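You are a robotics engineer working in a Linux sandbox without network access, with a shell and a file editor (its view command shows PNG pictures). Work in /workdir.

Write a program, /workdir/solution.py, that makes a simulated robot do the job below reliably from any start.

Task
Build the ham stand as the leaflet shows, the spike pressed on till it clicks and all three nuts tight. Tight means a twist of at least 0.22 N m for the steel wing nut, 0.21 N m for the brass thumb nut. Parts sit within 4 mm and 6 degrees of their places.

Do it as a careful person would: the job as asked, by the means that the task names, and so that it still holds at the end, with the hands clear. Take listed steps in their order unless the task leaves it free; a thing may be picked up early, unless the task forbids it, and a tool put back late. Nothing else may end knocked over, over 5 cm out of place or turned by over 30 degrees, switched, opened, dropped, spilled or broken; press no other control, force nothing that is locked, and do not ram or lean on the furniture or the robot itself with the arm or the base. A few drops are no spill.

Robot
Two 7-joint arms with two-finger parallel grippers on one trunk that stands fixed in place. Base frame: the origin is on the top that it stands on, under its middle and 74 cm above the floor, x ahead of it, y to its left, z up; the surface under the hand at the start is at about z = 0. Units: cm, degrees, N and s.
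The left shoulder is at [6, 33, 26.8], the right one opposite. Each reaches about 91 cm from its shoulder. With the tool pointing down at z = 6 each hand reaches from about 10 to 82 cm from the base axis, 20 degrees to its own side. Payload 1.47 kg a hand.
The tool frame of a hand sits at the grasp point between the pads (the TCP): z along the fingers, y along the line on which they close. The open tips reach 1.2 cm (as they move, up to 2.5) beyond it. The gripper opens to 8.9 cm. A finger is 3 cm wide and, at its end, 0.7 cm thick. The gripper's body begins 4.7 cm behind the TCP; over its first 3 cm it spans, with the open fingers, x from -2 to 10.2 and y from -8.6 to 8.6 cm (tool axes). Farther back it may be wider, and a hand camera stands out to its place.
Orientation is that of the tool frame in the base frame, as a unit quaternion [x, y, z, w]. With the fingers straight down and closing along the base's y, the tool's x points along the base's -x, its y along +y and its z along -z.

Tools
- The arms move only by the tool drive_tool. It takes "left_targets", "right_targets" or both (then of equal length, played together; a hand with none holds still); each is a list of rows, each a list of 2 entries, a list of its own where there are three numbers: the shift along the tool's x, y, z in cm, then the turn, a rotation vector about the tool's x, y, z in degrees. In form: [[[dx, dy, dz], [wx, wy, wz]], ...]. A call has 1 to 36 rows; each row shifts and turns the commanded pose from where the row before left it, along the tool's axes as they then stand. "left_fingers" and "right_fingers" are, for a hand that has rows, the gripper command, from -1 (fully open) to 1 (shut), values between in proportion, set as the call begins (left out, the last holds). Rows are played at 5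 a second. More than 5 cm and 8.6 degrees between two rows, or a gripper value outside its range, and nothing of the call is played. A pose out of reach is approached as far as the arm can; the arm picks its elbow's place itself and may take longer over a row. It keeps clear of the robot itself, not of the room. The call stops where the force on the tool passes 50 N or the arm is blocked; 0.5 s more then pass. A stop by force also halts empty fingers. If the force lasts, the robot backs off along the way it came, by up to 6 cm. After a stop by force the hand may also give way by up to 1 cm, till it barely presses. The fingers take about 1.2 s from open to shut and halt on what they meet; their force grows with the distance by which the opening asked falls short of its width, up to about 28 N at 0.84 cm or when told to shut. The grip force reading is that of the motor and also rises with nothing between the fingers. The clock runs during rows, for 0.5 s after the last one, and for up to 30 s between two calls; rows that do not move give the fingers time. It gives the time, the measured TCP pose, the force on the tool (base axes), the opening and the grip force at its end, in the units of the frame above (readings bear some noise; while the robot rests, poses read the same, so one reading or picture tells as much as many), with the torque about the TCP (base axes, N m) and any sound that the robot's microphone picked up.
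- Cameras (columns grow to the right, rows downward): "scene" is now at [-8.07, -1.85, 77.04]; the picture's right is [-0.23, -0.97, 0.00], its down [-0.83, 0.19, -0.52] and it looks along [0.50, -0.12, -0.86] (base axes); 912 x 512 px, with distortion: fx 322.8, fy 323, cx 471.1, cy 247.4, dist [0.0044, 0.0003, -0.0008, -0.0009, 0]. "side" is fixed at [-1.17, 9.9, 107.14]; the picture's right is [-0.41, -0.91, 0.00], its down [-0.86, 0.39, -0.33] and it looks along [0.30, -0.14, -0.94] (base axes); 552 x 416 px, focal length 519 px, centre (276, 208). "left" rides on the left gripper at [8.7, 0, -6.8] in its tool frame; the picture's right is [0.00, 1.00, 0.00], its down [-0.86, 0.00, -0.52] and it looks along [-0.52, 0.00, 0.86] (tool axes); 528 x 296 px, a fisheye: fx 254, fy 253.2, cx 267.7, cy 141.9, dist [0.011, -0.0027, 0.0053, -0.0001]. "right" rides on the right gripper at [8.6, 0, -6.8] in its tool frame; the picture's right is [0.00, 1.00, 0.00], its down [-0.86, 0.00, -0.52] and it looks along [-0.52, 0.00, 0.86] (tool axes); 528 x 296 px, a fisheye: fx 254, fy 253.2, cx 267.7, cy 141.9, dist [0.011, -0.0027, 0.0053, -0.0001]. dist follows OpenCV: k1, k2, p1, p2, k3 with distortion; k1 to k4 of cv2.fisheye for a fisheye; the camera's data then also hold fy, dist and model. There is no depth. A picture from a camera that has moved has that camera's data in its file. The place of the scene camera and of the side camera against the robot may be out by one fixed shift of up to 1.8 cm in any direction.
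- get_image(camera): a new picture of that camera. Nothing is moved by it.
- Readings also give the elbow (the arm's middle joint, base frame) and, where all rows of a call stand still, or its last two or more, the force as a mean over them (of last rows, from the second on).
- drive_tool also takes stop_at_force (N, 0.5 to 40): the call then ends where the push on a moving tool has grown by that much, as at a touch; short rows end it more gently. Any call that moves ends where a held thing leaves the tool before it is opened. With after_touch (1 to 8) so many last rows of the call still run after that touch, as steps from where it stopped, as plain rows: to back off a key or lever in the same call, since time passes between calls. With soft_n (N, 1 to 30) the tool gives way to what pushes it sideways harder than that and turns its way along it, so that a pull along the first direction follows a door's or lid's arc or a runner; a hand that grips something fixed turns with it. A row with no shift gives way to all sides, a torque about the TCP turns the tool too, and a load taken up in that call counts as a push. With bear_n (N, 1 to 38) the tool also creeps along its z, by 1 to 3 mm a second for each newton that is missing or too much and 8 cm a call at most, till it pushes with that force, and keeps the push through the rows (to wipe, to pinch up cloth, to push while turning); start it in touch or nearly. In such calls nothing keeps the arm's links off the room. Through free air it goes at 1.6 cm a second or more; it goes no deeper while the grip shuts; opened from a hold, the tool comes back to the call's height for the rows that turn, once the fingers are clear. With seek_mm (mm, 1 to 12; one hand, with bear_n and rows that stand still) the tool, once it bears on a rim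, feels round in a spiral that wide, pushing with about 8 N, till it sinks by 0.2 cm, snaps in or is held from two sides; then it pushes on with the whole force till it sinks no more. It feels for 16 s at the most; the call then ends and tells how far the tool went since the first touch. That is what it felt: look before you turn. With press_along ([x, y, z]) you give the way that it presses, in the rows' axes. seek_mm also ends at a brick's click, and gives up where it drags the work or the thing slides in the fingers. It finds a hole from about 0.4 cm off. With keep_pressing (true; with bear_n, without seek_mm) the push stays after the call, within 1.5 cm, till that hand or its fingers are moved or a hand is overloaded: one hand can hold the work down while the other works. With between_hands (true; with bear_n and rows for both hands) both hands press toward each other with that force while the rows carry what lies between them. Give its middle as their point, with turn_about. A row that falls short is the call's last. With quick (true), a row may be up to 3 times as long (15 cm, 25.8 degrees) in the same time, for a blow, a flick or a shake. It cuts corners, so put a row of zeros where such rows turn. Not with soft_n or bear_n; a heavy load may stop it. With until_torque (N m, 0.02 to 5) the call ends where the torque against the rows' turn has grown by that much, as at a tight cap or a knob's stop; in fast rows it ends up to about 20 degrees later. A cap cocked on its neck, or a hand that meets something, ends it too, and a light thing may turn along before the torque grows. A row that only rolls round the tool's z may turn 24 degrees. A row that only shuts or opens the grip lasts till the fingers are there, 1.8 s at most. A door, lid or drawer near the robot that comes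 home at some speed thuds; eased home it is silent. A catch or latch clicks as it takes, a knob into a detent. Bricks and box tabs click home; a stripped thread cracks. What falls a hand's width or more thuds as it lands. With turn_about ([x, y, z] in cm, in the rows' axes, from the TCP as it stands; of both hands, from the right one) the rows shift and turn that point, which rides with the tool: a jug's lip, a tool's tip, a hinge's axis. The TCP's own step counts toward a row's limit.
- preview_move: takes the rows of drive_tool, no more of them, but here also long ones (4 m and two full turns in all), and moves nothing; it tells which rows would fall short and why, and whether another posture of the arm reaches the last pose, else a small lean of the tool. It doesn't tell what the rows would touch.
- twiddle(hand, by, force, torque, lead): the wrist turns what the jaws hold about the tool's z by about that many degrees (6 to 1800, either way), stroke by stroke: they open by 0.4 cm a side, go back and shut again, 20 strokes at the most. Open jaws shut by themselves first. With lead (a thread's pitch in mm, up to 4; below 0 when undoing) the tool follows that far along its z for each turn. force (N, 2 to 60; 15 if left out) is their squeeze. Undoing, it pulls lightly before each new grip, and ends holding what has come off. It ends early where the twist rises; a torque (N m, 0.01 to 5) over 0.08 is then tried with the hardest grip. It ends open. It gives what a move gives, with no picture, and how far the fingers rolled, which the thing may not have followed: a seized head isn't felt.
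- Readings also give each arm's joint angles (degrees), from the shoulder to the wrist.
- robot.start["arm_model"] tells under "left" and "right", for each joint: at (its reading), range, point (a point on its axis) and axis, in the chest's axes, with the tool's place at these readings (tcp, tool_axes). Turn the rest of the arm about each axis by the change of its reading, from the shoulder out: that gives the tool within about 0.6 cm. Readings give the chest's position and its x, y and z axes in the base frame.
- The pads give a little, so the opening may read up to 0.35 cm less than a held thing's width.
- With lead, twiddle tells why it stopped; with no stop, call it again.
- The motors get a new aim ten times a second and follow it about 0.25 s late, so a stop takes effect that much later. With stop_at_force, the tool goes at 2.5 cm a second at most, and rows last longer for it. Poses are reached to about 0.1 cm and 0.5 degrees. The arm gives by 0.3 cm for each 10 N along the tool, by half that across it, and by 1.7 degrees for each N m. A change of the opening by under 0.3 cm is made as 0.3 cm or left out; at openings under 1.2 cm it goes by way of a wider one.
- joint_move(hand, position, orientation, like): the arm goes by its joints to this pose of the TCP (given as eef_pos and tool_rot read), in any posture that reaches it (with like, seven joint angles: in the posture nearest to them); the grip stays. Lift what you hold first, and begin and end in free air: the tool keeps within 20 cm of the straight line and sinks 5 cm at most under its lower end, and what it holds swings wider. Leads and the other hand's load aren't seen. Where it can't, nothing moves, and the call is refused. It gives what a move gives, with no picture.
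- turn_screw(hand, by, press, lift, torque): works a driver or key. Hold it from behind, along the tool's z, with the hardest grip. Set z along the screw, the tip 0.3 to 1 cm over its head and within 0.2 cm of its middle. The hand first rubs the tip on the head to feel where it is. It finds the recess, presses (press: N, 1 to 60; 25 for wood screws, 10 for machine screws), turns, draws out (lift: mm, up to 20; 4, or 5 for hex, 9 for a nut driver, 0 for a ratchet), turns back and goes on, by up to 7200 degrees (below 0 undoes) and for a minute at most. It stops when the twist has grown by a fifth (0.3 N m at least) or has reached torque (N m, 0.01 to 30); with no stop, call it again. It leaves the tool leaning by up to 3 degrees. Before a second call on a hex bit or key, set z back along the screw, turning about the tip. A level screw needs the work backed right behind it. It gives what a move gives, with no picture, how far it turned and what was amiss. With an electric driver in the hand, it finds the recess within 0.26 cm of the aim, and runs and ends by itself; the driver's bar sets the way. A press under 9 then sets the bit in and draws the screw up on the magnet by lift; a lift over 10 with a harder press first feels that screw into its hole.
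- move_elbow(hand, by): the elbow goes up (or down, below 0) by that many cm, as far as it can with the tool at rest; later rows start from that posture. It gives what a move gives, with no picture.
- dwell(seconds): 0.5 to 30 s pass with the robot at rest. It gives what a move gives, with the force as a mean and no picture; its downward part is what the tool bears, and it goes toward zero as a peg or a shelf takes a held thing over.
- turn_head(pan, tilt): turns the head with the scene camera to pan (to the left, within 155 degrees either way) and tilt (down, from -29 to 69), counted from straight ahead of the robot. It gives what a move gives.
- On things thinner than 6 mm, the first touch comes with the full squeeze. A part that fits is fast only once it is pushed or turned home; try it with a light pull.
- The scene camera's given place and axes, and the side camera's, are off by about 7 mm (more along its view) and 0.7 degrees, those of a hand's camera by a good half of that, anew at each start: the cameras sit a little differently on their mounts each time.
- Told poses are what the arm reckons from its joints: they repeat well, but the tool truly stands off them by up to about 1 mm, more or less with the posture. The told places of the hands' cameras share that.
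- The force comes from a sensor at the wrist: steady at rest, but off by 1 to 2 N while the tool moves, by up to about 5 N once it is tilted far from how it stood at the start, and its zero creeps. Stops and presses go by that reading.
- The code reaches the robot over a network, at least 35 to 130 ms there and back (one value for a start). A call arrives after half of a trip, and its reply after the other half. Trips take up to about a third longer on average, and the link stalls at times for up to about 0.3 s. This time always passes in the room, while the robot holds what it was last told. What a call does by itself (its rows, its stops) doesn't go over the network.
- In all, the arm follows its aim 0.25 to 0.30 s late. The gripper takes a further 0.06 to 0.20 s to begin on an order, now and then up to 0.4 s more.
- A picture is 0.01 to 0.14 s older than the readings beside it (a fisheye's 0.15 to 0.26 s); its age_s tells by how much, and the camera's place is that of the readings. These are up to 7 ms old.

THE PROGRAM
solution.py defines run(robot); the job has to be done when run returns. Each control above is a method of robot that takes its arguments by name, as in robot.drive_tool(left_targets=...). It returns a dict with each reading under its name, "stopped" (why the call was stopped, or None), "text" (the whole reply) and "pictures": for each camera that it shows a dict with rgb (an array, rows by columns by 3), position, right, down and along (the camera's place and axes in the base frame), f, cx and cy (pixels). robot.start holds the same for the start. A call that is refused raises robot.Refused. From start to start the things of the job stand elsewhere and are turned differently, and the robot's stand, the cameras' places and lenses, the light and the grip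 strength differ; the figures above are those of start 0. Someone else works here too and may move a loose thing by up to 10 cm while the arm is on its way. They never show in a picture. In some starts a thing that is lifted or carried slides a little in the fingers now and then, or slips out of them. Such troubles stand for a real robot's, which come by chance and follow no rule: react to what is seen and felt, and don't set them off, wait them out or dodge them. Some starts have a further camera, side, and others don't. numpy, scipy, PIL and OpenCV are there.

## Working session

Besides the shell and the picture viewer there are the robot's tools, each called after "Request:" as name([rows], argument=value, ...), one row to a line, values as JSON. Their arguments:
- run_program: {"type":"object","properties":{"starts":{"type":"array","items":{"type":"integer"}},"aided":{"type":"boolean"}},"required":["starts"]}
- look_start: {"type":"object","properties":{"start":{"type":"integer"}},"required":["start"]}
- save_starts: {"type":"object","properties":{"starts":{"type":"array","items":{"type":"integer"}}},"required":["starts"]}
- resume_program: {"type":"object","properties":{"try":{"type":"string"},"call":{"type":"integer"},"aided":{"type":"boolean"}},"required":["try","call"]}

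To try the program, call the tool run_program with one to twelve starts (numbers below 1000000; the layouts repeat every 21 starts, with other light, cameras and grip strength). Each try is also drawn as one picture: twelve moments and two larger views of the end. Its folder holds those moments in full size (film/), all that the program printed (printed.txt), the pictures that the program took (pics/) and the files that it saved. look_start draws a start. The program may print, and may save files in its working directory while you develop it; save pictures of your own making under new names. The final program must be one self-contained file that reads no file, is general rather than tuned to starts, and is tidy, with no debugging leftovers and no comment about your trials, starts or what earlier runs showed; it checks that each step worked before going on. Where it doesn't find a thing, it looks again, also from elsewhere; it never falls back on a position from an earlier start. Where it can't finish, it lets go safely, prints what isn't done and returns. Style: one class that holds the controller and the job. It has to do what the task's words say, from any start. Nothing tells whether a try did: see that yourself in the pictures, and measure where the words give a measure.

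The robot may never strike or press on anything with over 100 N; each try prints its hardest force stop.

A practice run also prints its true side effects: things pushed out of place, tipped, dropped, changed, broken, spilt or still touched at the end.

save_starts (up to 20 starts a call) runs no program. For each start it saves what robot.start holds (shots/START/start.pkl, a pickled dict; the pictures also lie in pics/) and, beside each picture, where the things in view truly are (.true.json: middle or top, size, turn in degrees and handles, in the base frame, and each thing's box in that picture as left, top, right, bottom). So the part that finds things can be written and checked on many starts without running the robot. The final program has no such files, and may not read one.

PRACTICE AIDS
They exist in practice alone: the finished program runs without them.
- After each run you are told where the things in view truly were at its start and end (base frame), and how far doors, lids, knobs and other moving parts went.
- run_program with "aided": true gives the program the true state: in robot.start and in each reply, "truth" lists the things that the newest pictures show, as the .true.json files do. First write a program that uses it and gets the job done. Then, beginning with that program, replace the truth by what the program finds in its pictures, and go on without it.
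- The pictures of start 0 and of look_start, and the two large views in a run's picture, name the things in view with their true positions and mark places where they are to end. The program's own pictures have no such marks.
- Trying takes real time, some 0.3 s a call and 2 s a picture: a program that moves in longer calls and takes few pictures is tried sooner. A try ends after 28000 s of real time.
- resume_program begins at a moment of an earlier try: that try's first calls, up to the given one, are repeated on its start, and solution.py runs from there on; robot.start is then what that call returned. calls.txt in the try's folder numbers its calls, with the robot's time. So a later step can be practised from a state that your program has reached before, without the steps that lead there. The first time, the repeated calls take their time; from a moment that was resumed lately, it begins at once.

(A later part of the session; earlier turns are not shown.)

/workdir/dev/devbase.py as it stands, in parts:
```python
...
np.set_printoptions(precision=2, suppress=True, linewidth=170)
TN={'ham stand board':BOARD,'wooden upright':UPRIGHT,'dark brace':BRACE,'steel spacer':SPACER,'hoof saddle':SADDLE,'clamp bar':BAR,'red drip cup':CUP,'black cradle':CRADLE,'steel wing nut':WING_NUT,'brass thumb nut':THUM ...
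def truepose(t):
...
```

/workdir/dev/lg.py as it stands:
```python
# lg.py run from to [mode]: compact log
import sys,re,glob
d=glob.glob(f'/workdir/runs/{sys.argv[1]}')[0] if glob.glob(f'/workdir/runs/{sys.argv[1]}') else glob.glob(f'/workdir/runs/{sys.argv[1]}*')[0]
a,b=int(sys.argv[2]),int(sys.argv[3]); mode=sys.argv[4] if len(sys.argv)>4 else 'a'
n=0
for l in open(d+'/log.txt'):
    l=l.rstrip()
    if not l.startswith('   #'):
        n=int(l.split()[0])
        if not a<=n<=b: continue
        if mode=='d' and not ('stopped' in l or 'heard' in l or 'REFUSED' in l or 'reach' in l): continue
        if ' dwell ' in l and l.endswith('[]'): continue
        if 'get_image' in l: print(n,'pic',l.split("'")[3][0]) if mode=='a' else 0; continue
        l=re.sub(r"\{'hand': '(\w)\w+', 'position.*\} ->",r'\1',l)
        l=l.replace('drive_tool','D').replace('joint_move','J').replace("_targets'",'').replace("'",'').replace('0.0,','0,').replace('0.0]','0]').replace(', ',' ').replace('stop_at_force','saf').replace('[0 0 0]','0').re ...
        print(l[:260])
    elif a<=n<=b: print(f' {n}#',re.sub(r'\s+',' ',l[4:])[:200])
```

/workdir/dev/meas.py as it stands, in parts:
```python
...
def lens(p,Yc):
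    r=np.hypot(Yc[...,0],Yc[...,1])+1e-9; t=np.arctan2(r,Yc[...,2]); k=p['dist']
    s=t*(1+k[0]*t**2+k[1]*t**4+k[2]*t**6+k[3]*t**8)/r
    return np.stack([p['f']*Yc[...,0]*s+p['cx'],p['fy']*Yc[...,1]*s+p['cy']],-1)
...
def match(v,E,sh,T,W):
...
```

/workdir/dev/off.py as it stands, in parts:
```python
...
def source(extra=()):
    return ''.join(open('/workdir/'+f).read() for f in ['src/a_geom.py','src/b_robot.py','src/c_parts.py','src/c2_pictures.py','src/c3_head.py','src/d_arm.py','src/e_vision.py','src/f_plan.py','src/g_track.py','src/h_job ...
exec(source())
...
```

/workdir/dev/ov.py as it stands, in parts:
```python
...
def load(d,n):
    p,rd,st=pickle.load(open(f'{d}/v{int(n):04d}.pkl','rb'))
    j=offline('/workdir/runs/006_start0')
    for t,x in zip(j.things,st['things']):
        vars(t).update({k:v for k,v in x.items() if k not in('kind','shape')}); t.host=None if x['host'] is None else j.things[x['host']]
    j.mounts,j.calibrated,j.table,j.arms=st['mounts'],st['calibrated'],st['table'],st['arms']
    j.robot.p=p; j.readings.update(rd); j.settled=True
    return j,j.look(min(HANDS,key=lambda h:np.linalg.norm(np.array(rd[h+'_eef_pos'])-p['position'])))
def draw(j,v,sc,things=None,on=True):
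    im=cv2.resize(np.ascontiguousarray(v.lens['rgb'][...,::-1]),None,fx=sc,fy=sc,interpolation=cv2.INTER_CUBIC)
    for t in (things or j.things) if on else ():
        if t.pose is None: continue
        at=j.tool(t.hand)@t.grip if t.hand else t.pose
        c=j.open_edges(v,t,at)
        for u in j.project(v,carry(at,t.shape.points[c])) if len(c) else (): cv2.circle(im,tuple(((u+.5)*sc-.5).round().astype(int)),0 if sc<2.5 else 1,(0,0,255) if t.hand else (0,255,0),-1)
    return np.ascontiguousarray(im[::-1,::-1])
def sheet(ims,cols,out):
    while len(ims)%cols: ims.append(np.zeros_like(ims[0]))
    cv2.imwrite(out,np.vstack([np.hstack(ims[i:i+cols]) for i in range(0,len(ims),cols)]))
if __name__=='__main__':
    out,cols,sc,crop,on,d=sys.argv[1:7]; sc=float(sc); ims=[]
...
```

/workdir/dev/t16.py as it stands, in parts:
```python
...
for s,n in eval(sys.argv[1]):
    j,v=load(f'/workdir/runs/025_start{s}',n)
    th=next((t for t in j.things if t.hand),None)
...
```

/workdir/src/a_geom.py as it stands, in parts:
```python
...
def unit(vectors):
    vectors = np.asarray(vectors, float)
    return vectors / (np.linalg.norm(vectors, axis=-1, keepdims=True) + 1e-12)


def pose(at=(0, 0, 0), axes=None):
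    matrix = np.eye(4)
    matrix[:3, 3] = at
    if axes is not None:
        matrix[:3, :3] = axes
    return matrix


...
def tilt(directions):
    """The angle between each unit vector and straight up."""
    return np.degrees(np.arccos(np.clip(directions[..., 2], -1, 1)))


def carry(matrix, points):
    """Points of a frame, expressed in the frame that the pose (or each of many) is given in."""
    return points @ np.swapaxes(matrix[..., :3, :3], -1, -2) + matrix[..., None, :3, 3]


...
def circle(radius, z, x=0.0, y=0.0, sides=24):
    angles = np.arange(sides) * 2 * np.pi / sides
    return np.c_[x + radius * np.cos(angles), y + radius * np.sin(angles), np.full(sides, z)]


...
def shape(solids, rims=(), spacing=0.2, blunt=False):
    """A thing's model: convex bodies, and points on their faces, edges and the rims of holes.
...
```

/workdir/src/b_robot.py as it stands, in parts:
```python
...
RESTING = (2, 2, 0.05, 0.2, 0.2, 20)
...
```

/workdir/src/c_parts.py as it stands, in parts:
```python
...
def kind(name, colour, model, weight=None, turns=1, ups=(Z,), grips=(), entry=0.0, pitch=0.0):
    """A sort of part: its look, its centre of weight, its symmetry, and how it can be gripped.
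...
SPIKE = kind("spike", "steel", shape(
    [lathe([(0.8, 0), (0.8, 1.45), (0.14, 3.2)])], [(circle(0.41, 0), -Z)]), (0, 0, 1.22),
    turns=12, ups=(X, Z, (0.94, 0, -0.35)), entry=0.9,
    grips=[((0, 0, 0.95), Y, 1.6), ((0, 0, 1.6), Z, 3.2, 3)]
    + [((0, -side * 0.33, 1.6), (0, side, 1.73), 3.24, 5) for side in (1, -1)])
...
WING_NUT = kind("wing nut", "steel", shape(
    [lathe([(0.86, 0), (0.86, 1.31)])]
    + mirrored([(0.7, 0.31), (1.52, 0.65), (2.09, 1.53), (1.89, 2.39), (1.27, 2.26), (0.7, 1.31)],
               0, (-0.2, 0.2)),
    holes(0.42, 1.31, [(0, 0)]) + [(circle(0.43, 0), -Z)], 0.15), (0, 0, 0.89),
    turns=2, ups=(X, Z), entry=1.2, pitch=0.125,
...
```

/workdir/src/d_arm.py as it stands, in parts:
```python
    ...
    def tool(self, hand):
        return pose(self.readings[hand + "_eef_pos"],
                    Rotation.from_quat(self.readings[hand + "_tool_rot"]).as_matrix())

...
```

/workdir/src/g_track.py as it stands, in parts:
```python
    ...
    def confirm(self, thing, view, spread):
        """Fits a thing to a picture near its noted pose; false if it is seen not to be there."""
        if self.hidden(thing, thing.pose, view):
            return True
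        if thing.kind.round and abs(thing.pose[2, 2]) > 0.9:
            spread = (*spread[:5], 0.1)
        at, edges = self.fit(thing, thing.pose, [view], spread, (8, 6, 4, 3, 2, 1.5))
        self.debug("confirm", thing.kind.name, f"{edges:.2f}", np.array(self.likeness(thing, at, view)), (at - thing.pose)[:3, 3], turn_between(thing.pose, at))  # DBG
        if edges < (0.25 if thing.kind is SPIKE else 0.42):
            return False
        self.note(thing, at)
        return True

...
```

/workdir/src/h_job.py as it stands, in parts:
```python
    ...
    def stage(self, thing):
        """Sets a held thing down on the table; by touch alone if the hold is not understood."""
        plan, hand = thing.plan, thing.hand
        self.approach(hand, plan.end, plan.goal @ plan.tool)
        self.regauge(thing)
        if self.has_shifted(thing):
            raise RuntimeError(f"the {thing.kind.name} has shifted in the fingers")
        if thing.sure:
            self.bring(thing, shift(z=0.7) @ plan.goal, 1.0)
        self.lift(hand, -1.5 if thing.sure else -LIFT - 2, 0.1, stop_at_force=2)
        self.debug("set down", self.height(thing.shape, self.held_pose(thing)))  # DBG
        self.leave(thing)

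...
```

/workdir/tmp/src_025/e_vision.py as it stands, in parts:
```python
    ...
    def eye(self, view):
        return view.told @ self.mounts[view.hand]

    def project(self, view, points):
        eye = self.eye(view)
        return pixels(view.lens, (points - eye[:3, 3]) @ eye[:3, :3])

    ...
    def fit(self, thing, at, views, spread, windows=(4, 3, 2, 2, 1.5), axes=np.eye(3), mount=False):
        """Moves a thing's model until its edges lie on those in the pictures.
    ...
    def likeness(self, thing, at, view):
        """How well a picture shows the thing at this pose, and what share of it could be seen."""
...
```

View /workdir/tmp/a.png

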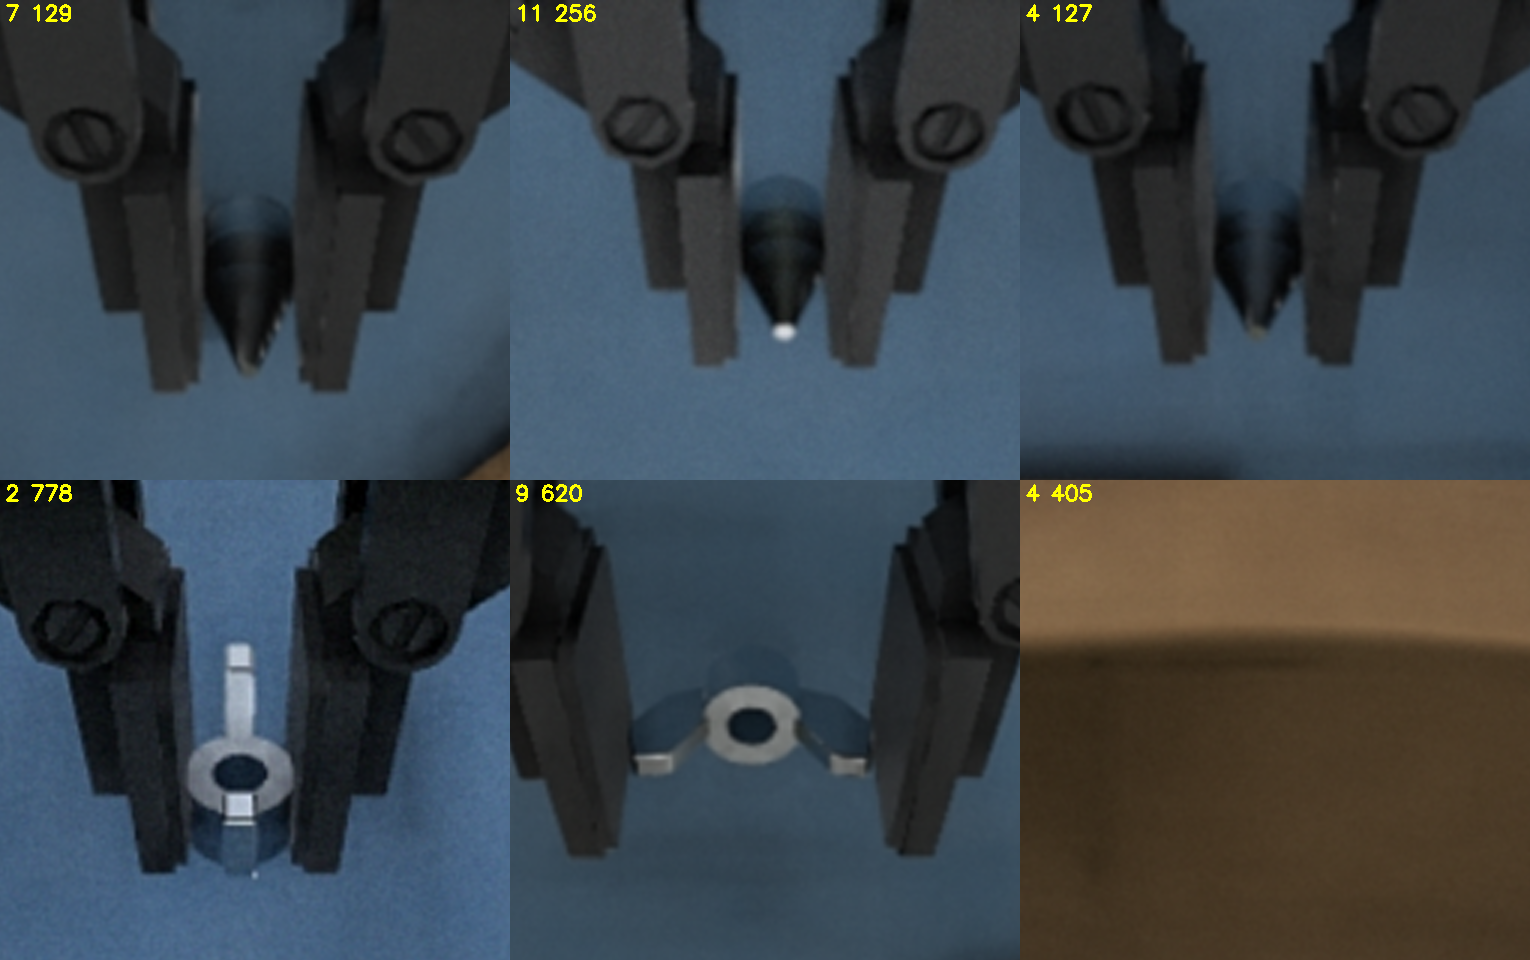

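```bash
cd /workdir/dev; python3 lg.py 025_start2 760 779 a | cut -c1-170 | tail -22; python3 - <<'EOF'
from ov import *
np.set_printoptions(precision=2,suppress=True,linewidth=170)
for n in (770,773,778):
    try: j,v=load('/workdir/runs/025_start2',n)
    except Exception as e: continue
    st=pickle.load(open(f'/workdir/runs/025_start2/v{n:04d}.pkl','rb'))[2]
    th=[t for t in j.things if t.kind is WING_NUT and not t.done][0]
    at=v.tool@th.grip if th.hand else th.pose
    print(n,carry(at,th.shape.middle[None])[0],[(u['centre'],u['tilt']) for u in st['truth'] if 'wing' in u['name']])
EOF
```

```text
760 t=1239.2 D {right: 1x[0 0] right_fingers: -0.30033745781777266} -> [50.04 -58.9 2.92] [-0.1 0.5 0.2] [-0.02 -0.01 0.02] 5.78 []
761 t=1240.8 D {right: 5x[[0 0.01 -1.4] 0]} -> [49.99 -53.25 6.97] [0.1 0.6 0.2] [-0.02 0 -0.01] 5.78 []
763 pic r
 763#  confirm wing nut 0.44 [0.32 1. ] [-0.12 -0. -0.01] [ 0.01 -0.02 7.77]
 763#  plan wing nut right True 0.8 1.72 [ 30.18 -37.43 24.32]
764 t=1243.7 D {right: 1x[0 0] right_fingers: 0.25309336332958376} -> [49.99 -53.25 6.96] [0.1 0.6 -0.2] [-0.07 0.01 -0.02] 3.37 []
765 t=1244.8 J r [49.81 -53.24 11.87] [0.1 0.6 0.3] [-0.02 0.01 -0.03] 3.37 []
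766 t=1247.4 J r [46.92 -55.56 8.61] [-0.1 0.7 0.1] [-0.09 -0.02 0.03] 3.37 []
767 t=1249.9 J r [49.92 -59.98 9.85] [0.5 1.0 0.2] [-0.14 0.06 0] 3.37 []
768 t=None preview_move {right: 4x[[0 0 1.77] [0 0 0]]} -> None None None None [every row is in reach]
770 pic r
 770#  confirm wing nut 0.50 [0.04 1. ] [-0.12 0.01 -0. ] [ 0. -0.06 -4.67]
771 t=1253.5 D {right: 3x[[-0.03 -0.04 1.33] [-0.02 -0.03 1.6]] saf: 6} -> [49.79 -59.84 5.8] [0.2 0.5 0.4] [-0.08 0.03 0] 3.37 []
773 pic r
 773#  confirm wing nut 0.45 [0.08 1. ] [-0.26 -0.01 -0.01] [ 0.01 -0.01 0.88]
774 t=1256.8 D {right: 7x[[-0.04 0.01 0.44] [-0.03 0 -0.16]] saf: 6} -> [49.5 -59.97 2.71] [0.2 0.5 0.3] [-0.08 0.02 0] 3.37 []
775 t=1258.3 D {right: 1x[0 0] right_fingers: 1.0} -> [49.56 -59.89 2.71] [0.5 0.7 0.4] [-0.09 0.05 -0.01] 1.68 []
 775#  gripped 1.68 1.72 27.9 [0.5 0.7 0.4]
776 t=1260.1 D {right: 6x[[0 0.01 -0.83] 0]} -> [49.49 -59.93 7.68] [-0.1 0.9 0] [-0.13 -0.02 0] 1.68 []
778 pic r
 778#  held wing nut 0.90 [0.54 0.89] [ 0.23 0. -0.01] [0.03 0.03 0.06]
779 t=1263.2 J r [40.08 -39.19 30.89] [0.2 0.6 0.3] [-0.09 0.01 0] 1.68 []
770 [ 49.89 -59.95   1.19] [([21.4, -37.3, 25.7], 0), ([49.8, -59.5, 1.2], 0)]
773 [ 49.77 -59.93   1.19] [([21.4, -37.3, 25.7], 0), ([49.8, -59.5, 1.2], 0)]
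778 [ 49.49 -59.96   6.07] [([21.4, -37.3, 25.7], 0), ([49.8, -59.9, 6.1], 0)]
```

```bash
cd /workdir; python3 - <<'EOF'
def sub(f,a,b,n=1):
    s=open(f).read(); assert a in s,(f,a); open(f,'w').write(s.replace(a,b,n))
sub('src/h_job.py',"-1.5 if thing.sure","-2.2 if thing.sure")
sub('src/g_track.py','''        at, edges = self.fit(thing, thing.pose, [view], spread, (8, 6, 4, 3, 2, 1.5))
''','''        trials = [self.fit(thing, thing.pose, [view], spread, (8, 6, 4, 3, 2, 1.5))]
        if trials[0][1] < 0.8 and not thing.host and thing is not self.board:
            trials += [self.fit(thing, pose(offset) @ thing.pose, [view], spread, (5, 3, 2, 1.5))
                       for radius in (0.4, 0.9) for offset in circle(radius, 0, sides=7)]
        at, edges = max(trials, key=lambda found: found[1]
                        + 0.4 * self.likeness(thing, found[0], view)[0])
''')
EOF
cd dev; cat > t19.py <<'EOF'
# replay of the looks before a pick
from ov import *
import re
cv2.setNumThreads(1)
np.set_printoptions(precision=2,suppress=True,linewidth=170)
R={}
for a in sys.argv[1:]:
  for d in sorted(glob.glob('/workdir/runs/'+a)):
    n=0; on=0
    for l in open(d+'/log.txt'):
        if not l.startswith('   #'): n=int(l.split()[0]); continue
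        if l.startswith('   # plan '): on=1
        if 'gripped' in l or 'SETBACK' in l or ' held ' in l: on=0
        m=re.match(r'   # confirm (\D+) (\S+)',l)
        if on and m:
            j,v=load(d,n); st=pickle.load(open(f'{d}/v{n:04d}.pkl','rb'))[2]
            th=min((t for t in j.things if t.kind.name==m.group(1) and t.plan),key=lambda t:np.linalg.norm((t.pose-v.tool)[:3,3]))
            tr=[u for u in st['truth'] or [] if TN.get(u['name']) is th.kind]
            e=lambda:min([np.linalg.norm(carry(th.pose,th.shape.middle[None])[0]-u['centre']) for u in tr]+[99])
            e0=e(); out=[]; j.debug=lambda *a:out.append(a); ok=j.confirm(th,v,RESTING); e1=e()
            R.setdefault(th.kind.name,[]).append(e1) if ok else 0
            if (ok and e1>.25) or (not ok and e0<1.5): print(d[-7:],n,th.kind.name,ok,f'{e0:.2f}->{e1:.2f} old {m.group(2)}',*(out[0][2:4] if out else ()))
print({k:(len(v),np.median(v).round(2)) for k,v in R.items()})
EOF
time bash par2.sh t19.py "025_start[0-3]" "025_start[4-9] 025_start1[01]" 2>&1 | cut -c1-400
```

```text
_start0 579 wing nut True 0.17->0.45 old 0.50 0.53 [0.51 1.  ]
_start0 582 wing nut True 0.42->0.34 old 0.40 0.43 [0.33 1.  ]
_start0 615 wing nut True 0.27->0.62 old 0.50 0.51 [0.37 1.  ]
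_start0 618 wing nut True 0.56->0.27 old 0.47 0.56 [0.26 1.  ]
_start0 646 wing nut False 0.13->0.13 old 0.48 0.40 [0.63 1.  ]
_start0 649 wing nut True 0.25->0.26 old 0.57 0.61 [0.18 1.  ]
_start0 676 wing nut True 0.19->0.71 old 0.41 0.44 [0.47 1.  ]
_start0 699 wing nut True 0.19->0.46 old 0.43 0.49 [0.38 1.  ]
_start0 702 wing nut True 0.52->0.27 old 0.54 0.56 [0.16 1.  ]
_start0 729 wing nut True 0.12->0.39 old 0.51 0.53 [0.34 1.  ]
_start0 732 wing nut False 0.38->0.38 old 0.53 0.42 [0.61 1.  ]
_start0 759 wing nut True 0.21->0.49 old 0.46 0.46 [0.35 1.  ]
_start0 762 wing nut True 0.47->1.00 old 0.50 0.45 [0.3 1. ]
_start1 115 spike True 0.22->0.25 old 0.55 0.55 [0.8 1. ]
_start1 323 drip cup True 0.13->0.25 old 0.76 0.93 [0.9 1. ]
_start1 326 drip cup True 0.09->0.27 old 0.73 0.83 [0.91 1.  ]
_start3 140 spike True 0.13->0.29 old 0.60 0.60 [0.84 1.  ]
_start3 318 drip cup True 0.28->0.28 old 0.63 0.82 [0.98 1.  ]
{'cradle': (8, np.float64(0.07)), 'spike': (16, np.float64(0.16)), 'brass thumb nut': (10, np.float64(0.08)), 'drip cup': (8, np.float64(0.2)), 'upright': (8, np.float64(0.08)), 'brace': (20, np.float64(0.08)), 'saddle': (6, np.float64(0.11)), 'spacer': (12, np.float64(0.07)), 'clamp bar': (4, np.float64(0.12)), 'wing nut': (21, np.float64(0.26))}
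_start4 324 drip cup True 0.17->0.26 old 0.85 0.88 [0.91 1.  ]
_start5 111 spike True 0.15->0.26 old 0.67 0.67 [0.95 1.  ]
_start7 116 spike True 0.21->0.29 old 0.46 0.51 [0.98 1.  ]
_start8 180 spike True 0.19->0.35 old 0.65 0.65 [0.81 1.  ]
_start9 113 spike True 0.08->0.30 old 0.67 0.70 [0.98 1.  ]
_start9 295 drip cup True 0.09->0.29 old 0.82 0.93 [0.96 1.  ]
_start9 298 drip cup True 0.14->0.27 old 0.74 0.90 [0.97 1.  ]
start10 115 spike True 0.09->0.26 old 0.39 0.50 [0.78 1.  ]
{'cradle': (16, np.float64(0.1)), 'spike': (39, np.float64(0.11)), 'brass thumb nut': (14, np.float64(0.09)), 'drip cup': (14, np.float64(0.17)), 'upright': (14, np.float64(0.1)), 'brace': (30, np.float64(0.09)), 'saddle': (6, np.float64(0.1)), 'spacer': (8, np.float64(0.1)), 'clamp bar': (4, np.float64(0.15)), 'wing nut': (14, np.float64(0.09))}
real	0m25.184s
user	0m45.359s
sys	0m0.368s
```

```bash
cd /workdir/dev; python3 - <<'EOF'
from ov import *
np.set_printoptions(precision=2,suppress=True,linewidth=170)
ims=[];ims2=[]
for s,n,k in ((0,579,WING_NUT),(0,582,WING_NUT),(0,676,WING_NUT),(2,773,WING_NUT),(8,180,SPIKE),(9,113,SPIKE)):
    d=f'/workdir/runs/025_start{s}'; j,v=load(d,n); st=pickle.load(open(f'{d}/v{n:04d}.pkl','rb'))[2]
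    th=min((t for t in j.things if t.kind is k and t.plan),key=lambda t:np.linalg.norm((t.pose-v.tool)[:3,3])); j.confirm(th,v,RESTING)
    c=carry(th.pose,th.shape.middle[None]); print(s,n,c[0],[(u['centre'],u['tilt'],u.get('size')) for u in st['truth'] if TN.get(u['name']) is k and np.linalg.norm(c-u['centre'])<3])
    u=(np.array([528,296])-j.project(v,c)[0]); x,y=(u*3).astype(int)
    for on,L in ((1,ims),(0,ims2)):
        im=cv2.copyMakeBorder(draw(j,v,3,[th],on),200,200,200,200,0)[y+70:y+330,x+70:x+330].copy(); cv2.putText(im,f'{s} {n}',(5,20),0,.7,(0,255,255),2); L.append(im)
sheet(ims+ims2,6,'../tmp/a.png')
EOF
```

```text
0 579 [ 11.32 -23.27   0.86] [([11.2, -23.7, 0.8], 90, [4.2, 1.7, 2.4])]
0 582 [ 11.31 -23.38   0.85] [([11.2, -23.7, 0.8], 90, [4.2, 1.7, 2.4])]
0 676 [ 10.51 -22.74   0.95] [([10.3, -23.4, 0.8], 90, [4.2, 1.7, 2.4])]
2 773 [ 49.83 -59.51   1.2 ] [([49.8, -59.5, 1.2], 0, [4.2, 1.7, 2.4])]
8 180 [45.84 68.28  0.83] [([45.6, 68.5, 0.7], 110, [1.6, 1.6, 3.2])]
9 113 [40.03 -2.11  0.74] [([40.1, -2.4, 0.8], 90, [1.6, 1.6, 3.2])]
```

View /workdir/tmp/a.png

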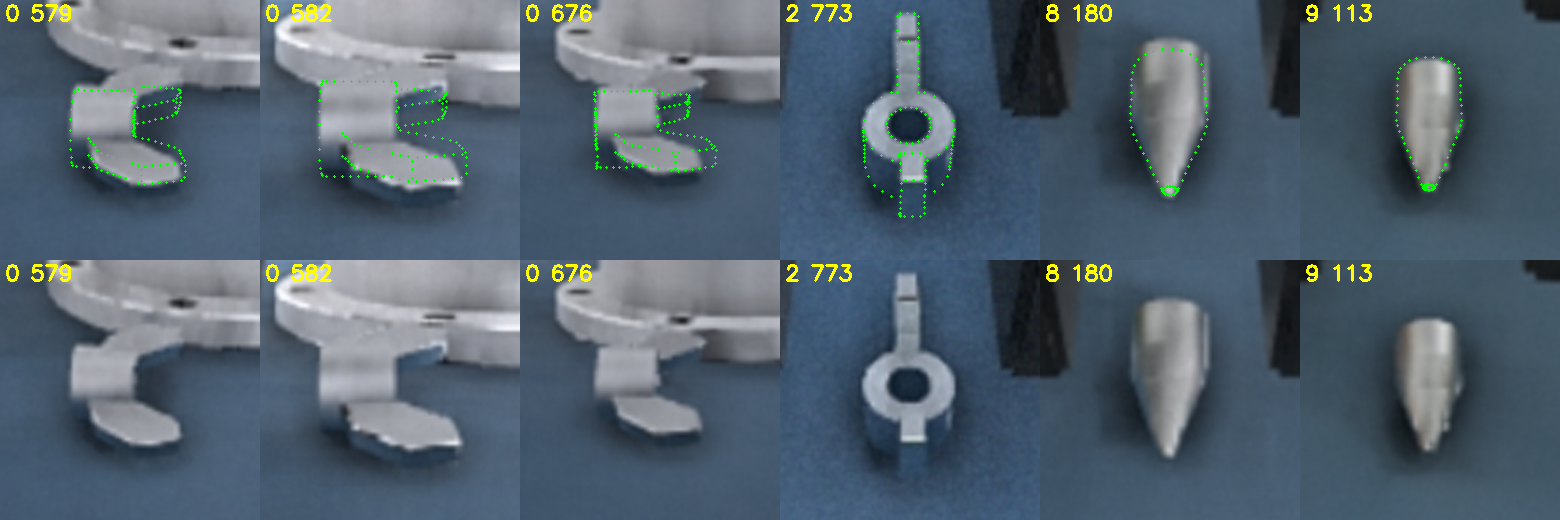

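```bash
cd /workdir/dev; cat > t20.py <<'EOF'
from ov import *
np.set_printoptions(precision=2,suppress=True,linewidth=170)
def crop(j,v,c,sc=4,h=24):
    u=j.project(v,np.array([c],float))[0]; x,y=u.round().astype(int)
    if not(10<x<518 and 10<y<286): return None
    f=lambda im:cv2.resize(cv2.copyMakeBorder(np.ascontiguousarray(im),h,h,h,h,0)[y:y+2*h,x:x+2*h][::-1,::-1],None,fx=sc,fy=sc,interpolation=cv2.INTER_CUBIC)
    m=v.maps; M=(np.dstack([m['table']*.6,m['steel'],m['black']])*255).astype(np.uint8)
    im=np.vstack([f(v.lens['rgb'][...,::-1]),f(M)]); e=j.eye(v)[:3,3]-c
    cv2.putText(im,f'{np.linalg.norm(e):.0f}cm {tilt(unit(e)):.0f}',(3,14),0,.5,(0,255,255),1); return im
if __name__=='__main__':
  ims=[]
  for d in sorted(glob.glob('/workdir/runs/02[35]_start*')):
    k=0
    for f in sorted(glob.glob(d+'/v*.pkl')):
        p,rd,st=pickle.load(open(f,'rb'))
        tr=[u for u in st.get('truth') or [] if u['name']=='blunt spike' and u['tilt']<5 and u['centre'][2]<1.8]
        if tr and not any(t['hand'] for t in st['things']):
            dist=np.linalg.norm(np.array(p['position'])-tr[0]['centre'])
            if dist>19 or k<1:
                j,v=load(d,int(f[-8:-4])); im=crop(j,v,tr[0]['centre'])
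                if im is not None: ims.append(im); k+=1
  print(len(ims)); sheet(ims[::max(1,len(ims)//24)][:24],8,'../tmp/a.png')
EOF
python3 t20.py
```

```text
15
```

View /workdir/tmp/a.png

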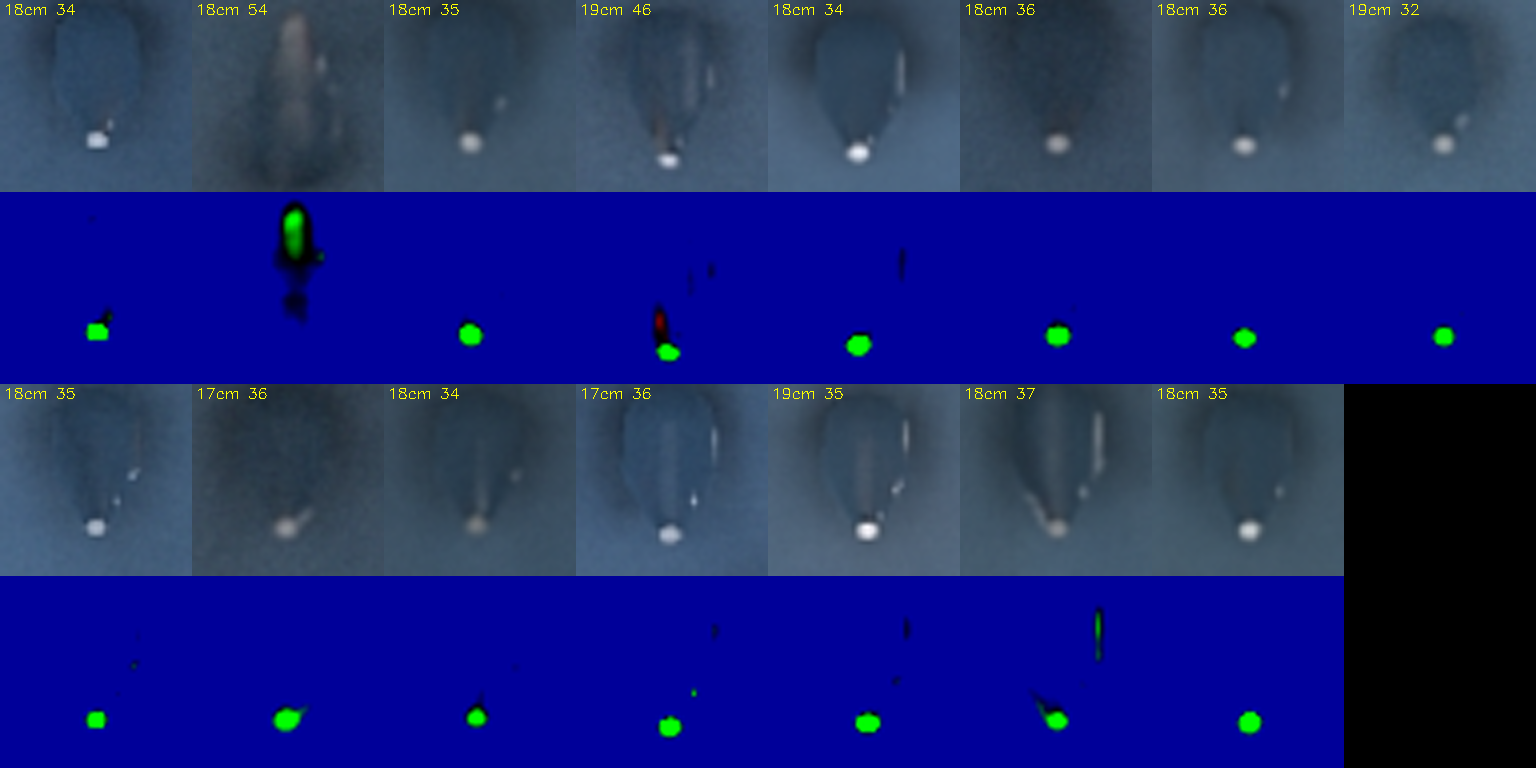

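```bash
cd /workdir; ls; ls src dev; wc -l src/*.py; cat dev/mk.sh
```

```text
dev
pics
runs
shots
solution.py
src
start0
tmp
dev:
base.py
cal1.py
cal2.py
carve.py
col.py
devbase.py
e1.py
e2.py
e3.py
e4.py
e5.py
e6.py
fit1.py
fit2.py
head_tmp.py
lg.py
lib.py
meas.py
mk.sh
mont.py
off.py
ov.py
par.sh
par2.sh
pk.py
rect.py
t1.py
t10.py
t11.py
t12.py
t13.py
t14.py
t15.py
t16.py
t17.py
t18.py
t19.py
t2.py
t20.py
t3.py
t4.py
t5.py
t6.py
t7.py
t8.py
t9.py
x1.py
x2.py

src:
a_geom.py
b_robot.py
c2_pictures.py
c3_head.py
c_parts.py
d_arm.py
e_vision.py
f_plan.py
g_track.py
h_job.py
  182 src/a_geom.py
   79 src/b_robot.py
   62 src/c2_pictures.py
   23 src/c3_head.py
  176 src/c_parts.py
  393 src/d_arm.py
  247 src/e_vision.py
  185 src/f_plan.py
  225 src/g_track.py
  314 src/h_job.py
 1886 total
cd /workdir; cat src/a_geom.py src/b_robot.py src/c_parts.py src/c2_pictures.py src/c3_head.py src/d_arm.py src/e_vision.py src/f_plan.py src/g_track.py src/h_job.py $( [ -f src/i_main.py ] && echo src/i_main.py ) ${1:+dev/devbase.py dev/$1} > solution.py; python3 -c "import ast;ast.parse(open('solution.py').read())"
```

```bash
cd /workdir; cat src/a_geom.py src/b_robot.py
```

```text
"""Builds the ham stand with two arms. Lengths are in cm, angles in degrees, forces in N."""
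from types import SimpleNamespace as Record

import cv2
import numpy as np
from scipy.sparse.csgraph import dijkstra
from scipy.spatial import ConvexHull
from scipy.spatial.transform import Rotation

X, Y, Z = np.eye(3)


def unit(vectors):
    vectors = np.asarray(vectors, float)
    return vectors / (np.linalg.norm(vectors, axis=-1, keepdims=True) + 1e-12)


def pose(at=(0, 0, 0), axes=None):
    matrix = np.eye(4)
    matrix[:3, 3] = at
    if axes is not None:
        matrix[:3, :3] = axes
    return matrix


def shift(x=0.0, y=0.0, z=0.0):
    return pose((x, y, z))


def turn(axis, degrees):
    return pose(axes=Rotation.from_rotvec(unit(axis) * degrees, degrees=True).as_matrix())


def inverse(matrix):
    return np.linalg.inv(matrix)


def upended(up):
    """The turn that points this direction of a frame straight up."""
    axis = np.cross(up, Z)
    return turn(axis if axis.any() else Y, tilt(unit(up)))


def tilt(directions):
    """The angle between each unit vector and straight up."""
    return np.degrees(np.arccos(np.clip(directions[..., 2], -1, 1)))


def carry(matrix, points):
    """Points of a frame, expressed in the frame that the pose (or each of many) is given in."""
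    return points @ np.swapaxes(matrix[..., :3, :3], -1, -2) + matrix[..., None, :3, 3]


def turn_between(first, second):
    """Rotation vector from one pose to another, in the first one's axes."""
    return Rotation.from_matrix(first[:3, :3].T @ second[:3, :3]).as_rotvec(degrees=True)


def gap_between(first, second):
    """Distance and angle between two poses."""
    return (np.linalg.norm(first[:3, 3] - second[:3, 3]),
            np.linalg.norm(turn_between(first, second)))


def nudged(matrix, step):
    """The pose shifted by step[:3] and turned about its own origin by step[3:] (radians)."""
    return pose(matrix[:3, 3] + step[:3],
                Rotation.from_rotvec(step[3:]).as_matrix() @ matrix[:3, :3])


def solid(corners, odd=False):
    """A convex body with its faces and edges; an odd one is not of its thing's main colour."""
    corners = np.array(corners, float).reshape(-1, 3)
    hull = ConvexHull(corners)
    edges = []
    for face, others in enumerate(hull.neighbors):
        for k, other in enumerate(others):
            first, second = hull.equations[face, :3], hull.equations[other, :3]
            if other > face and first @ second < 0.9999:
                start, end = corners[np.delete(hull.simplices[face], k)]
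                edges.append((start, end, first, second))
    return Record(corners=corners[hull.vertices], edges=edges, odd=odd,
                  triangles=corners[hull.simplices], normals=hull.equations[:, :3],
                  planes=np.unique(hull.equations.round(5), axis=0))


def box(xs, ys, zs, odd=False):
    return solid([(x, y, z) for x in xs for y in ys for z in zs], odd)


def slab(outline, axis, ends, odd=False):
    """A flat outline, drawn out along the axis with this index."""
    return solid([np.insert(np.array(point, float), axis, end)
                  for point in outline for end in ends], odd)


def circle(radius, z, x=0.0, y=0.0, sides=24):
    angles = np.arange(sides) * 2 * np.pi / sides
    return np.c_[x + radius * np.cos(angles), y + radius * np.sin(angles), np.full(sides, z)]


def lathe(profile, odd=False, x=0.0, y=0.0, sides=24):
    return solid([circle(radius, z, x, y, sides) for radius, z in profile], odd)


def rectangle(x, length, width, z, bevel=0.0):
    a, b = length / 2, width / 2
    quarter = [(a - bevel + bevel * np.cos(t), b - bevel + bevel * np.sin(t))
               for t in np.linspace(0, np.pi / 2, 5 if bevel else 1)]
    half = quarter + [(-u, v) for u, v in quarter[::-1]]
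    return np.array([(x + u, v, z) for u, v in half + [(-u, -v) for u, v in half]])


def depth_in(body, points):
    """How deep points lie in a convex body; negative outside, and then at most their distance."""
    return -(points @ body.planes[:, :3].T + body.planes[:, 3]).max(axis=-1)


def shadowed(model, eye, points, margin):
    """Which points the model, grown by a margin, hides from an eye; all in the model's frame."""
    rays = points - eye
    nearest = np.clip(rays @ (model.middle - eye) / (rays ** 2).sum(axis=1), 0, 1)
    near = np.flatnonzero(np.linalg.norm(eye + nearest[:, None] * rays - model.middle, axis=1)
                          < model.radius + 2 * abs(margin))
    hidden = np.zeros(len(points), bool)
    for body in model.solids if len(near) else ():
        outside = body.planes[:, :3] @ eye + body.planes[:, 3] - margin
        closing = -rays[near] @ body.planes[:, :3].T + 1e-12
        crossing = outside / closing
        hidden[near] |= (np.where(closing > 0, crossing, 0).max(axis=1, initial=0)
                         < np.where(closing < 0, crossing, 1).min(axis=1, initial=1))
    return hidden


def edge_points(solids, rims, spacing):
    """Rows of point, direction, the two faces' normals and sharpness, along all open edges."""
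    lines = [(*edge, body) for body in solids for edge in body.edges]
    for points, normal in rims:
        lines += [(a, b, normal, normal, None) for a, b in zip(points, np.roll(points, 1, axis=0))]
    rows = []
    for start, end, first, second, body in lines:
        count = max(1, round(np.linalg.norm(end - start) / spacing))
        points = start + np.outer((np.arange(count) + 0.5) / count, end - start)
        keep = np.ones(count, bool)
        for face, other in ((first, second), (second, first)) if body else ():
            beyond = points + 0.04 * unit(other - face * (face @ other)) - 0.02 * face
            for neighbour in solids:
                if neighbour is not body:
                    keep &= depth_in(neighbour, beyond) < 0
        sharp = body is None or first @ second < 0.8
        rows += [np.r_[point, unit(end - start), first, second, sharp] for point in points[keep]]
    return np.array(rows)


def skin_points(solids, count=260):
    """Points spread over the faces of the bodies that have the thing's own colour, and normals."""
    own = [body for body in solids if not body.odd]
    triangles = np.vstack([body.triangles for body in own])
    normals = np.vstack([body.normals for body in own])
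    sides = triangles[:, 1:] - triangles[:, :1]
    areas = np.cumsum(np.linalg.norm(np.cross(sides[:, 0], sides[:, 1]), axis=1))
    chosen = np.searchsorted(areas, (np.arange(count) + 0.5) / count * areas[-1])
    shares = np.arange(count)[:, None] * (0.7549, 0.5698) % 1
    shares = np.where(shares.sum(axis=1, keepdims=True) > 1, 1 - shares, shares)
    return triangles[chosen, 0] + (shares[..., None] * sides[chosen]).sum(axis=1), normals[chosen]


def shape(solids, rims=(), spacing=0.2, blunt=False):
    """A thing's model: convex bodies, and points on their faces, edges and the rims of holes.

    A rim is a closed line and the normal of the face that it lies in. Blunt edges show only where
    they hide something.
    """
    rows = edge_points(solids, rims, spacing)
    skin, facing = skin_points(solids)
    corners = np.vstack([body.corners for body in solids])
    middle = (corners.min(axis=0) + corners.max(axis=0)) / 2
    _, sparse = np.unique(np.floor(rows[:, :3] / 0.6), axis=0, return_index=True)
    return Record(solids=solids, corners=corners, middle=middle, skin=skin, facing=facing,
                  points=rows[:, :3], tangents=rows[:, 3:6], probes=rows[sparse, :3],
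                  normals=rows[:, 6:12].reshape(-1, 2, 3), sharp=rows[:, 12] > blunt,
                  radius=np.linalg.norm(corners - middle, axis=1).max())
HANDS = ("left", "right")
DOWN = turn(Y, 180)
OPEN = 8.89
STILL = [[0, 0, 0], [0, 0, 0]]
EYE = np.array([8.65, 0.0, -6.8])
EYE_TILT = 31.0
PARKED = np.array([0, -25, 0, 100, 0, 105, 0.0])
SWIVELS = ((0, 0), (30, 0), (-30, 0), (60, 0), (-60, 0), (45, 1), (-45, 1), (70, 1), (-70, 1))
FINEST_TURN = 0.45
BERTH = 3.0
GUARD = 0.95
GAPE = 1.6
SWEEP = 5.0
HOVER = 7.0
LIFT = 5.0
MOUNT_SPREAD = (0.6, 0.6, 0.6, 0.012, 0.012, 0.012)
RESTING = (2, 2, 0.05, 0.2, 0.2, 20)
STANDING = (0.5, 0.5, 0.05, 0.1, 0.1, 1)
MORTISED = (0.1, 0.1, 0.04, 0.12, 0.12, 0.3)
SEATED = (0.1, 0.1, 0.2, 1, 1.5, 1)
HELD = (0.06, 0.04, 0.05, 0.3, 0.4, 0.3)
SLID = (0.02, 0.04, 0.3, 0.3, 0.5, 0.3)
TWIST = 0.3
RETRIES = ((0, 0), (0, 0), (0.16, 0), (-0.16, 0), (0, 0.13), (0, -0.13), (0.32, 0), (-0.32, 0))
TABLE_AREA = ((-15, -105), (100, 105))

# Balls (link, x, y, z, radius) round the right arm as it points straight up, from its shoulder.
ARM_BALLS = np.array([
    (0, 0, 0, -24, 6.3), (0, -7, 0, -24, 3.5), (0, 0, 0, -17, 5.0), (1, 0, 0, -11, 5.0),
    (1, 0, 0, -5.5, 5.0), (1, 0, 0, 0, 5.4), (2, 0, 7.5, 0, 5.0), (2, 0, 7.5, 6, 5.0),
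    (2, 0, 6, 11, 5.2), (2, 0, 1, 11, 5.4), (2, 0, 0, 17, 5.0), (3, 1, 0, 22, 5.0),
    (3, 5.25, 0, 29.3, 5.4), (4, 5.25, -6.5, 29.3, 4.8), (4, 1.5, -6.5, 34, 4.8),
    (4, -2.5, -4.5, 39, 4.8), (4, -2.5, 0, 40, 4.8), (4, -2.5, 0, 46, 4.6),
    (5, -2.5, -1, 51, 4.6), (5, -2.5, -5.5, 55, 4.0), (5, -2.5, -7, 59.5, 3.6),
    (5, -2.5, -6.5, 63.6, 4.0), (6, -2.5, 0, 63.6, 4.6), (6, -8.5, 0, 64.5, 5.0),
    (6, -10.1, 0, 70, 4.4)])
# Balls (x, y, z, radius) round the gripper in the tool frame, and round the trunk.
HAND_BALLS = np.array([
    (0, 0, -14.5, 4.6), (0, 2, -10.5, 3.9), (0, -2, -10.5, 3.9), (0, 2.6, -6.5, 3.3),
    (0, -2.6, -6.5, 3.3), (-4.2, 0, -10.2, 3.0), (5.5, 0, -11, 1.6), (9.5, 0, -8.5, 2.4)])
TRUNK_BALLS = np.array([(0, 0, 2, 5.6), (1.5, 0, 6.5, 5.2), (-5, 0, 9, 5.0)]
                       + [(-2 - z / 10, 0, z, 3.6) for z in range(11, 80, 4)])


def viewpoint(target, heading, lean, distance):
    """The tool's pose whose camera looks at a target from so far off, leaning to this heading."""
    return (pose(target) @ turn(Z, heading) @ turn(Y, lean) @ shift(z=distance)
            @ turn(Z, 180) @ turn(Y, EYE_TILT) @ DOWN @ pose(-EYE))


def fingertip(width):
    """How far the tips reach beyond the TCP: the fingers swing on links."""
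    return np.sqrt(5.5 ** 2 - (width / 2 - 0.9) ** 2) - 3.0


def finger_bodies(width):
    tip, inner = fingertip(width), width / 2
    bodies = [solid([(a * x, b * y, z) for x, y, z in ((2.9, 5.1, -4.7), (3.9, 4.7, -15.5))
                     for a in (1, -1) for b in (1, -1)])]
    for side in (1, -1):
        knuckle = [(1.6, inner + 0.1, tip - 4.1), (1.6, inner + 1.6, tip - 3.9),
                   (0.9, 5.1 + 0.4 * width, tip - 6.0), (0.9, 5.1 + 0.4 * width, tip - 8.0),
                   (1.6, inner * 0.6 + 0.4, -4.9)]
        bodies += [box((-1.55, 1.55), (side * inner, side * (inner + 0.7)), (tip - 4.1, tip)),
                   box((-1.3, 1.3), (side * (inner + 0.7), side * (inner + 1.35)),
                       (tip - 4.1, tip - 1.25)),
                   solid([(s * x, side * y, z) for x, y, z in knuckle for s in (1, -1)])]
    return bodies


def fingers(width):
    return shape(finger_bodies(width), spacing=0.7)


def gripper(width):
    camera = [(7.7, -7.9), (10.2, -6.5), (11.5, -8.7), (9.0, -10.2)]
    stalk = [(3.5, -11.6), (8.2, -8.7), (8.8, -9.8), (3.5, -13.0)]
    return shape(finger_bodies(width) + [box((-6.1, -3), (-2.1, 2.1), (-12, -8.3)),
                 slab(camera, 1, (-1.6, 1.6)), slab(stalk, 1, (-0.6, 0.6))], spacing=0.7)
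```

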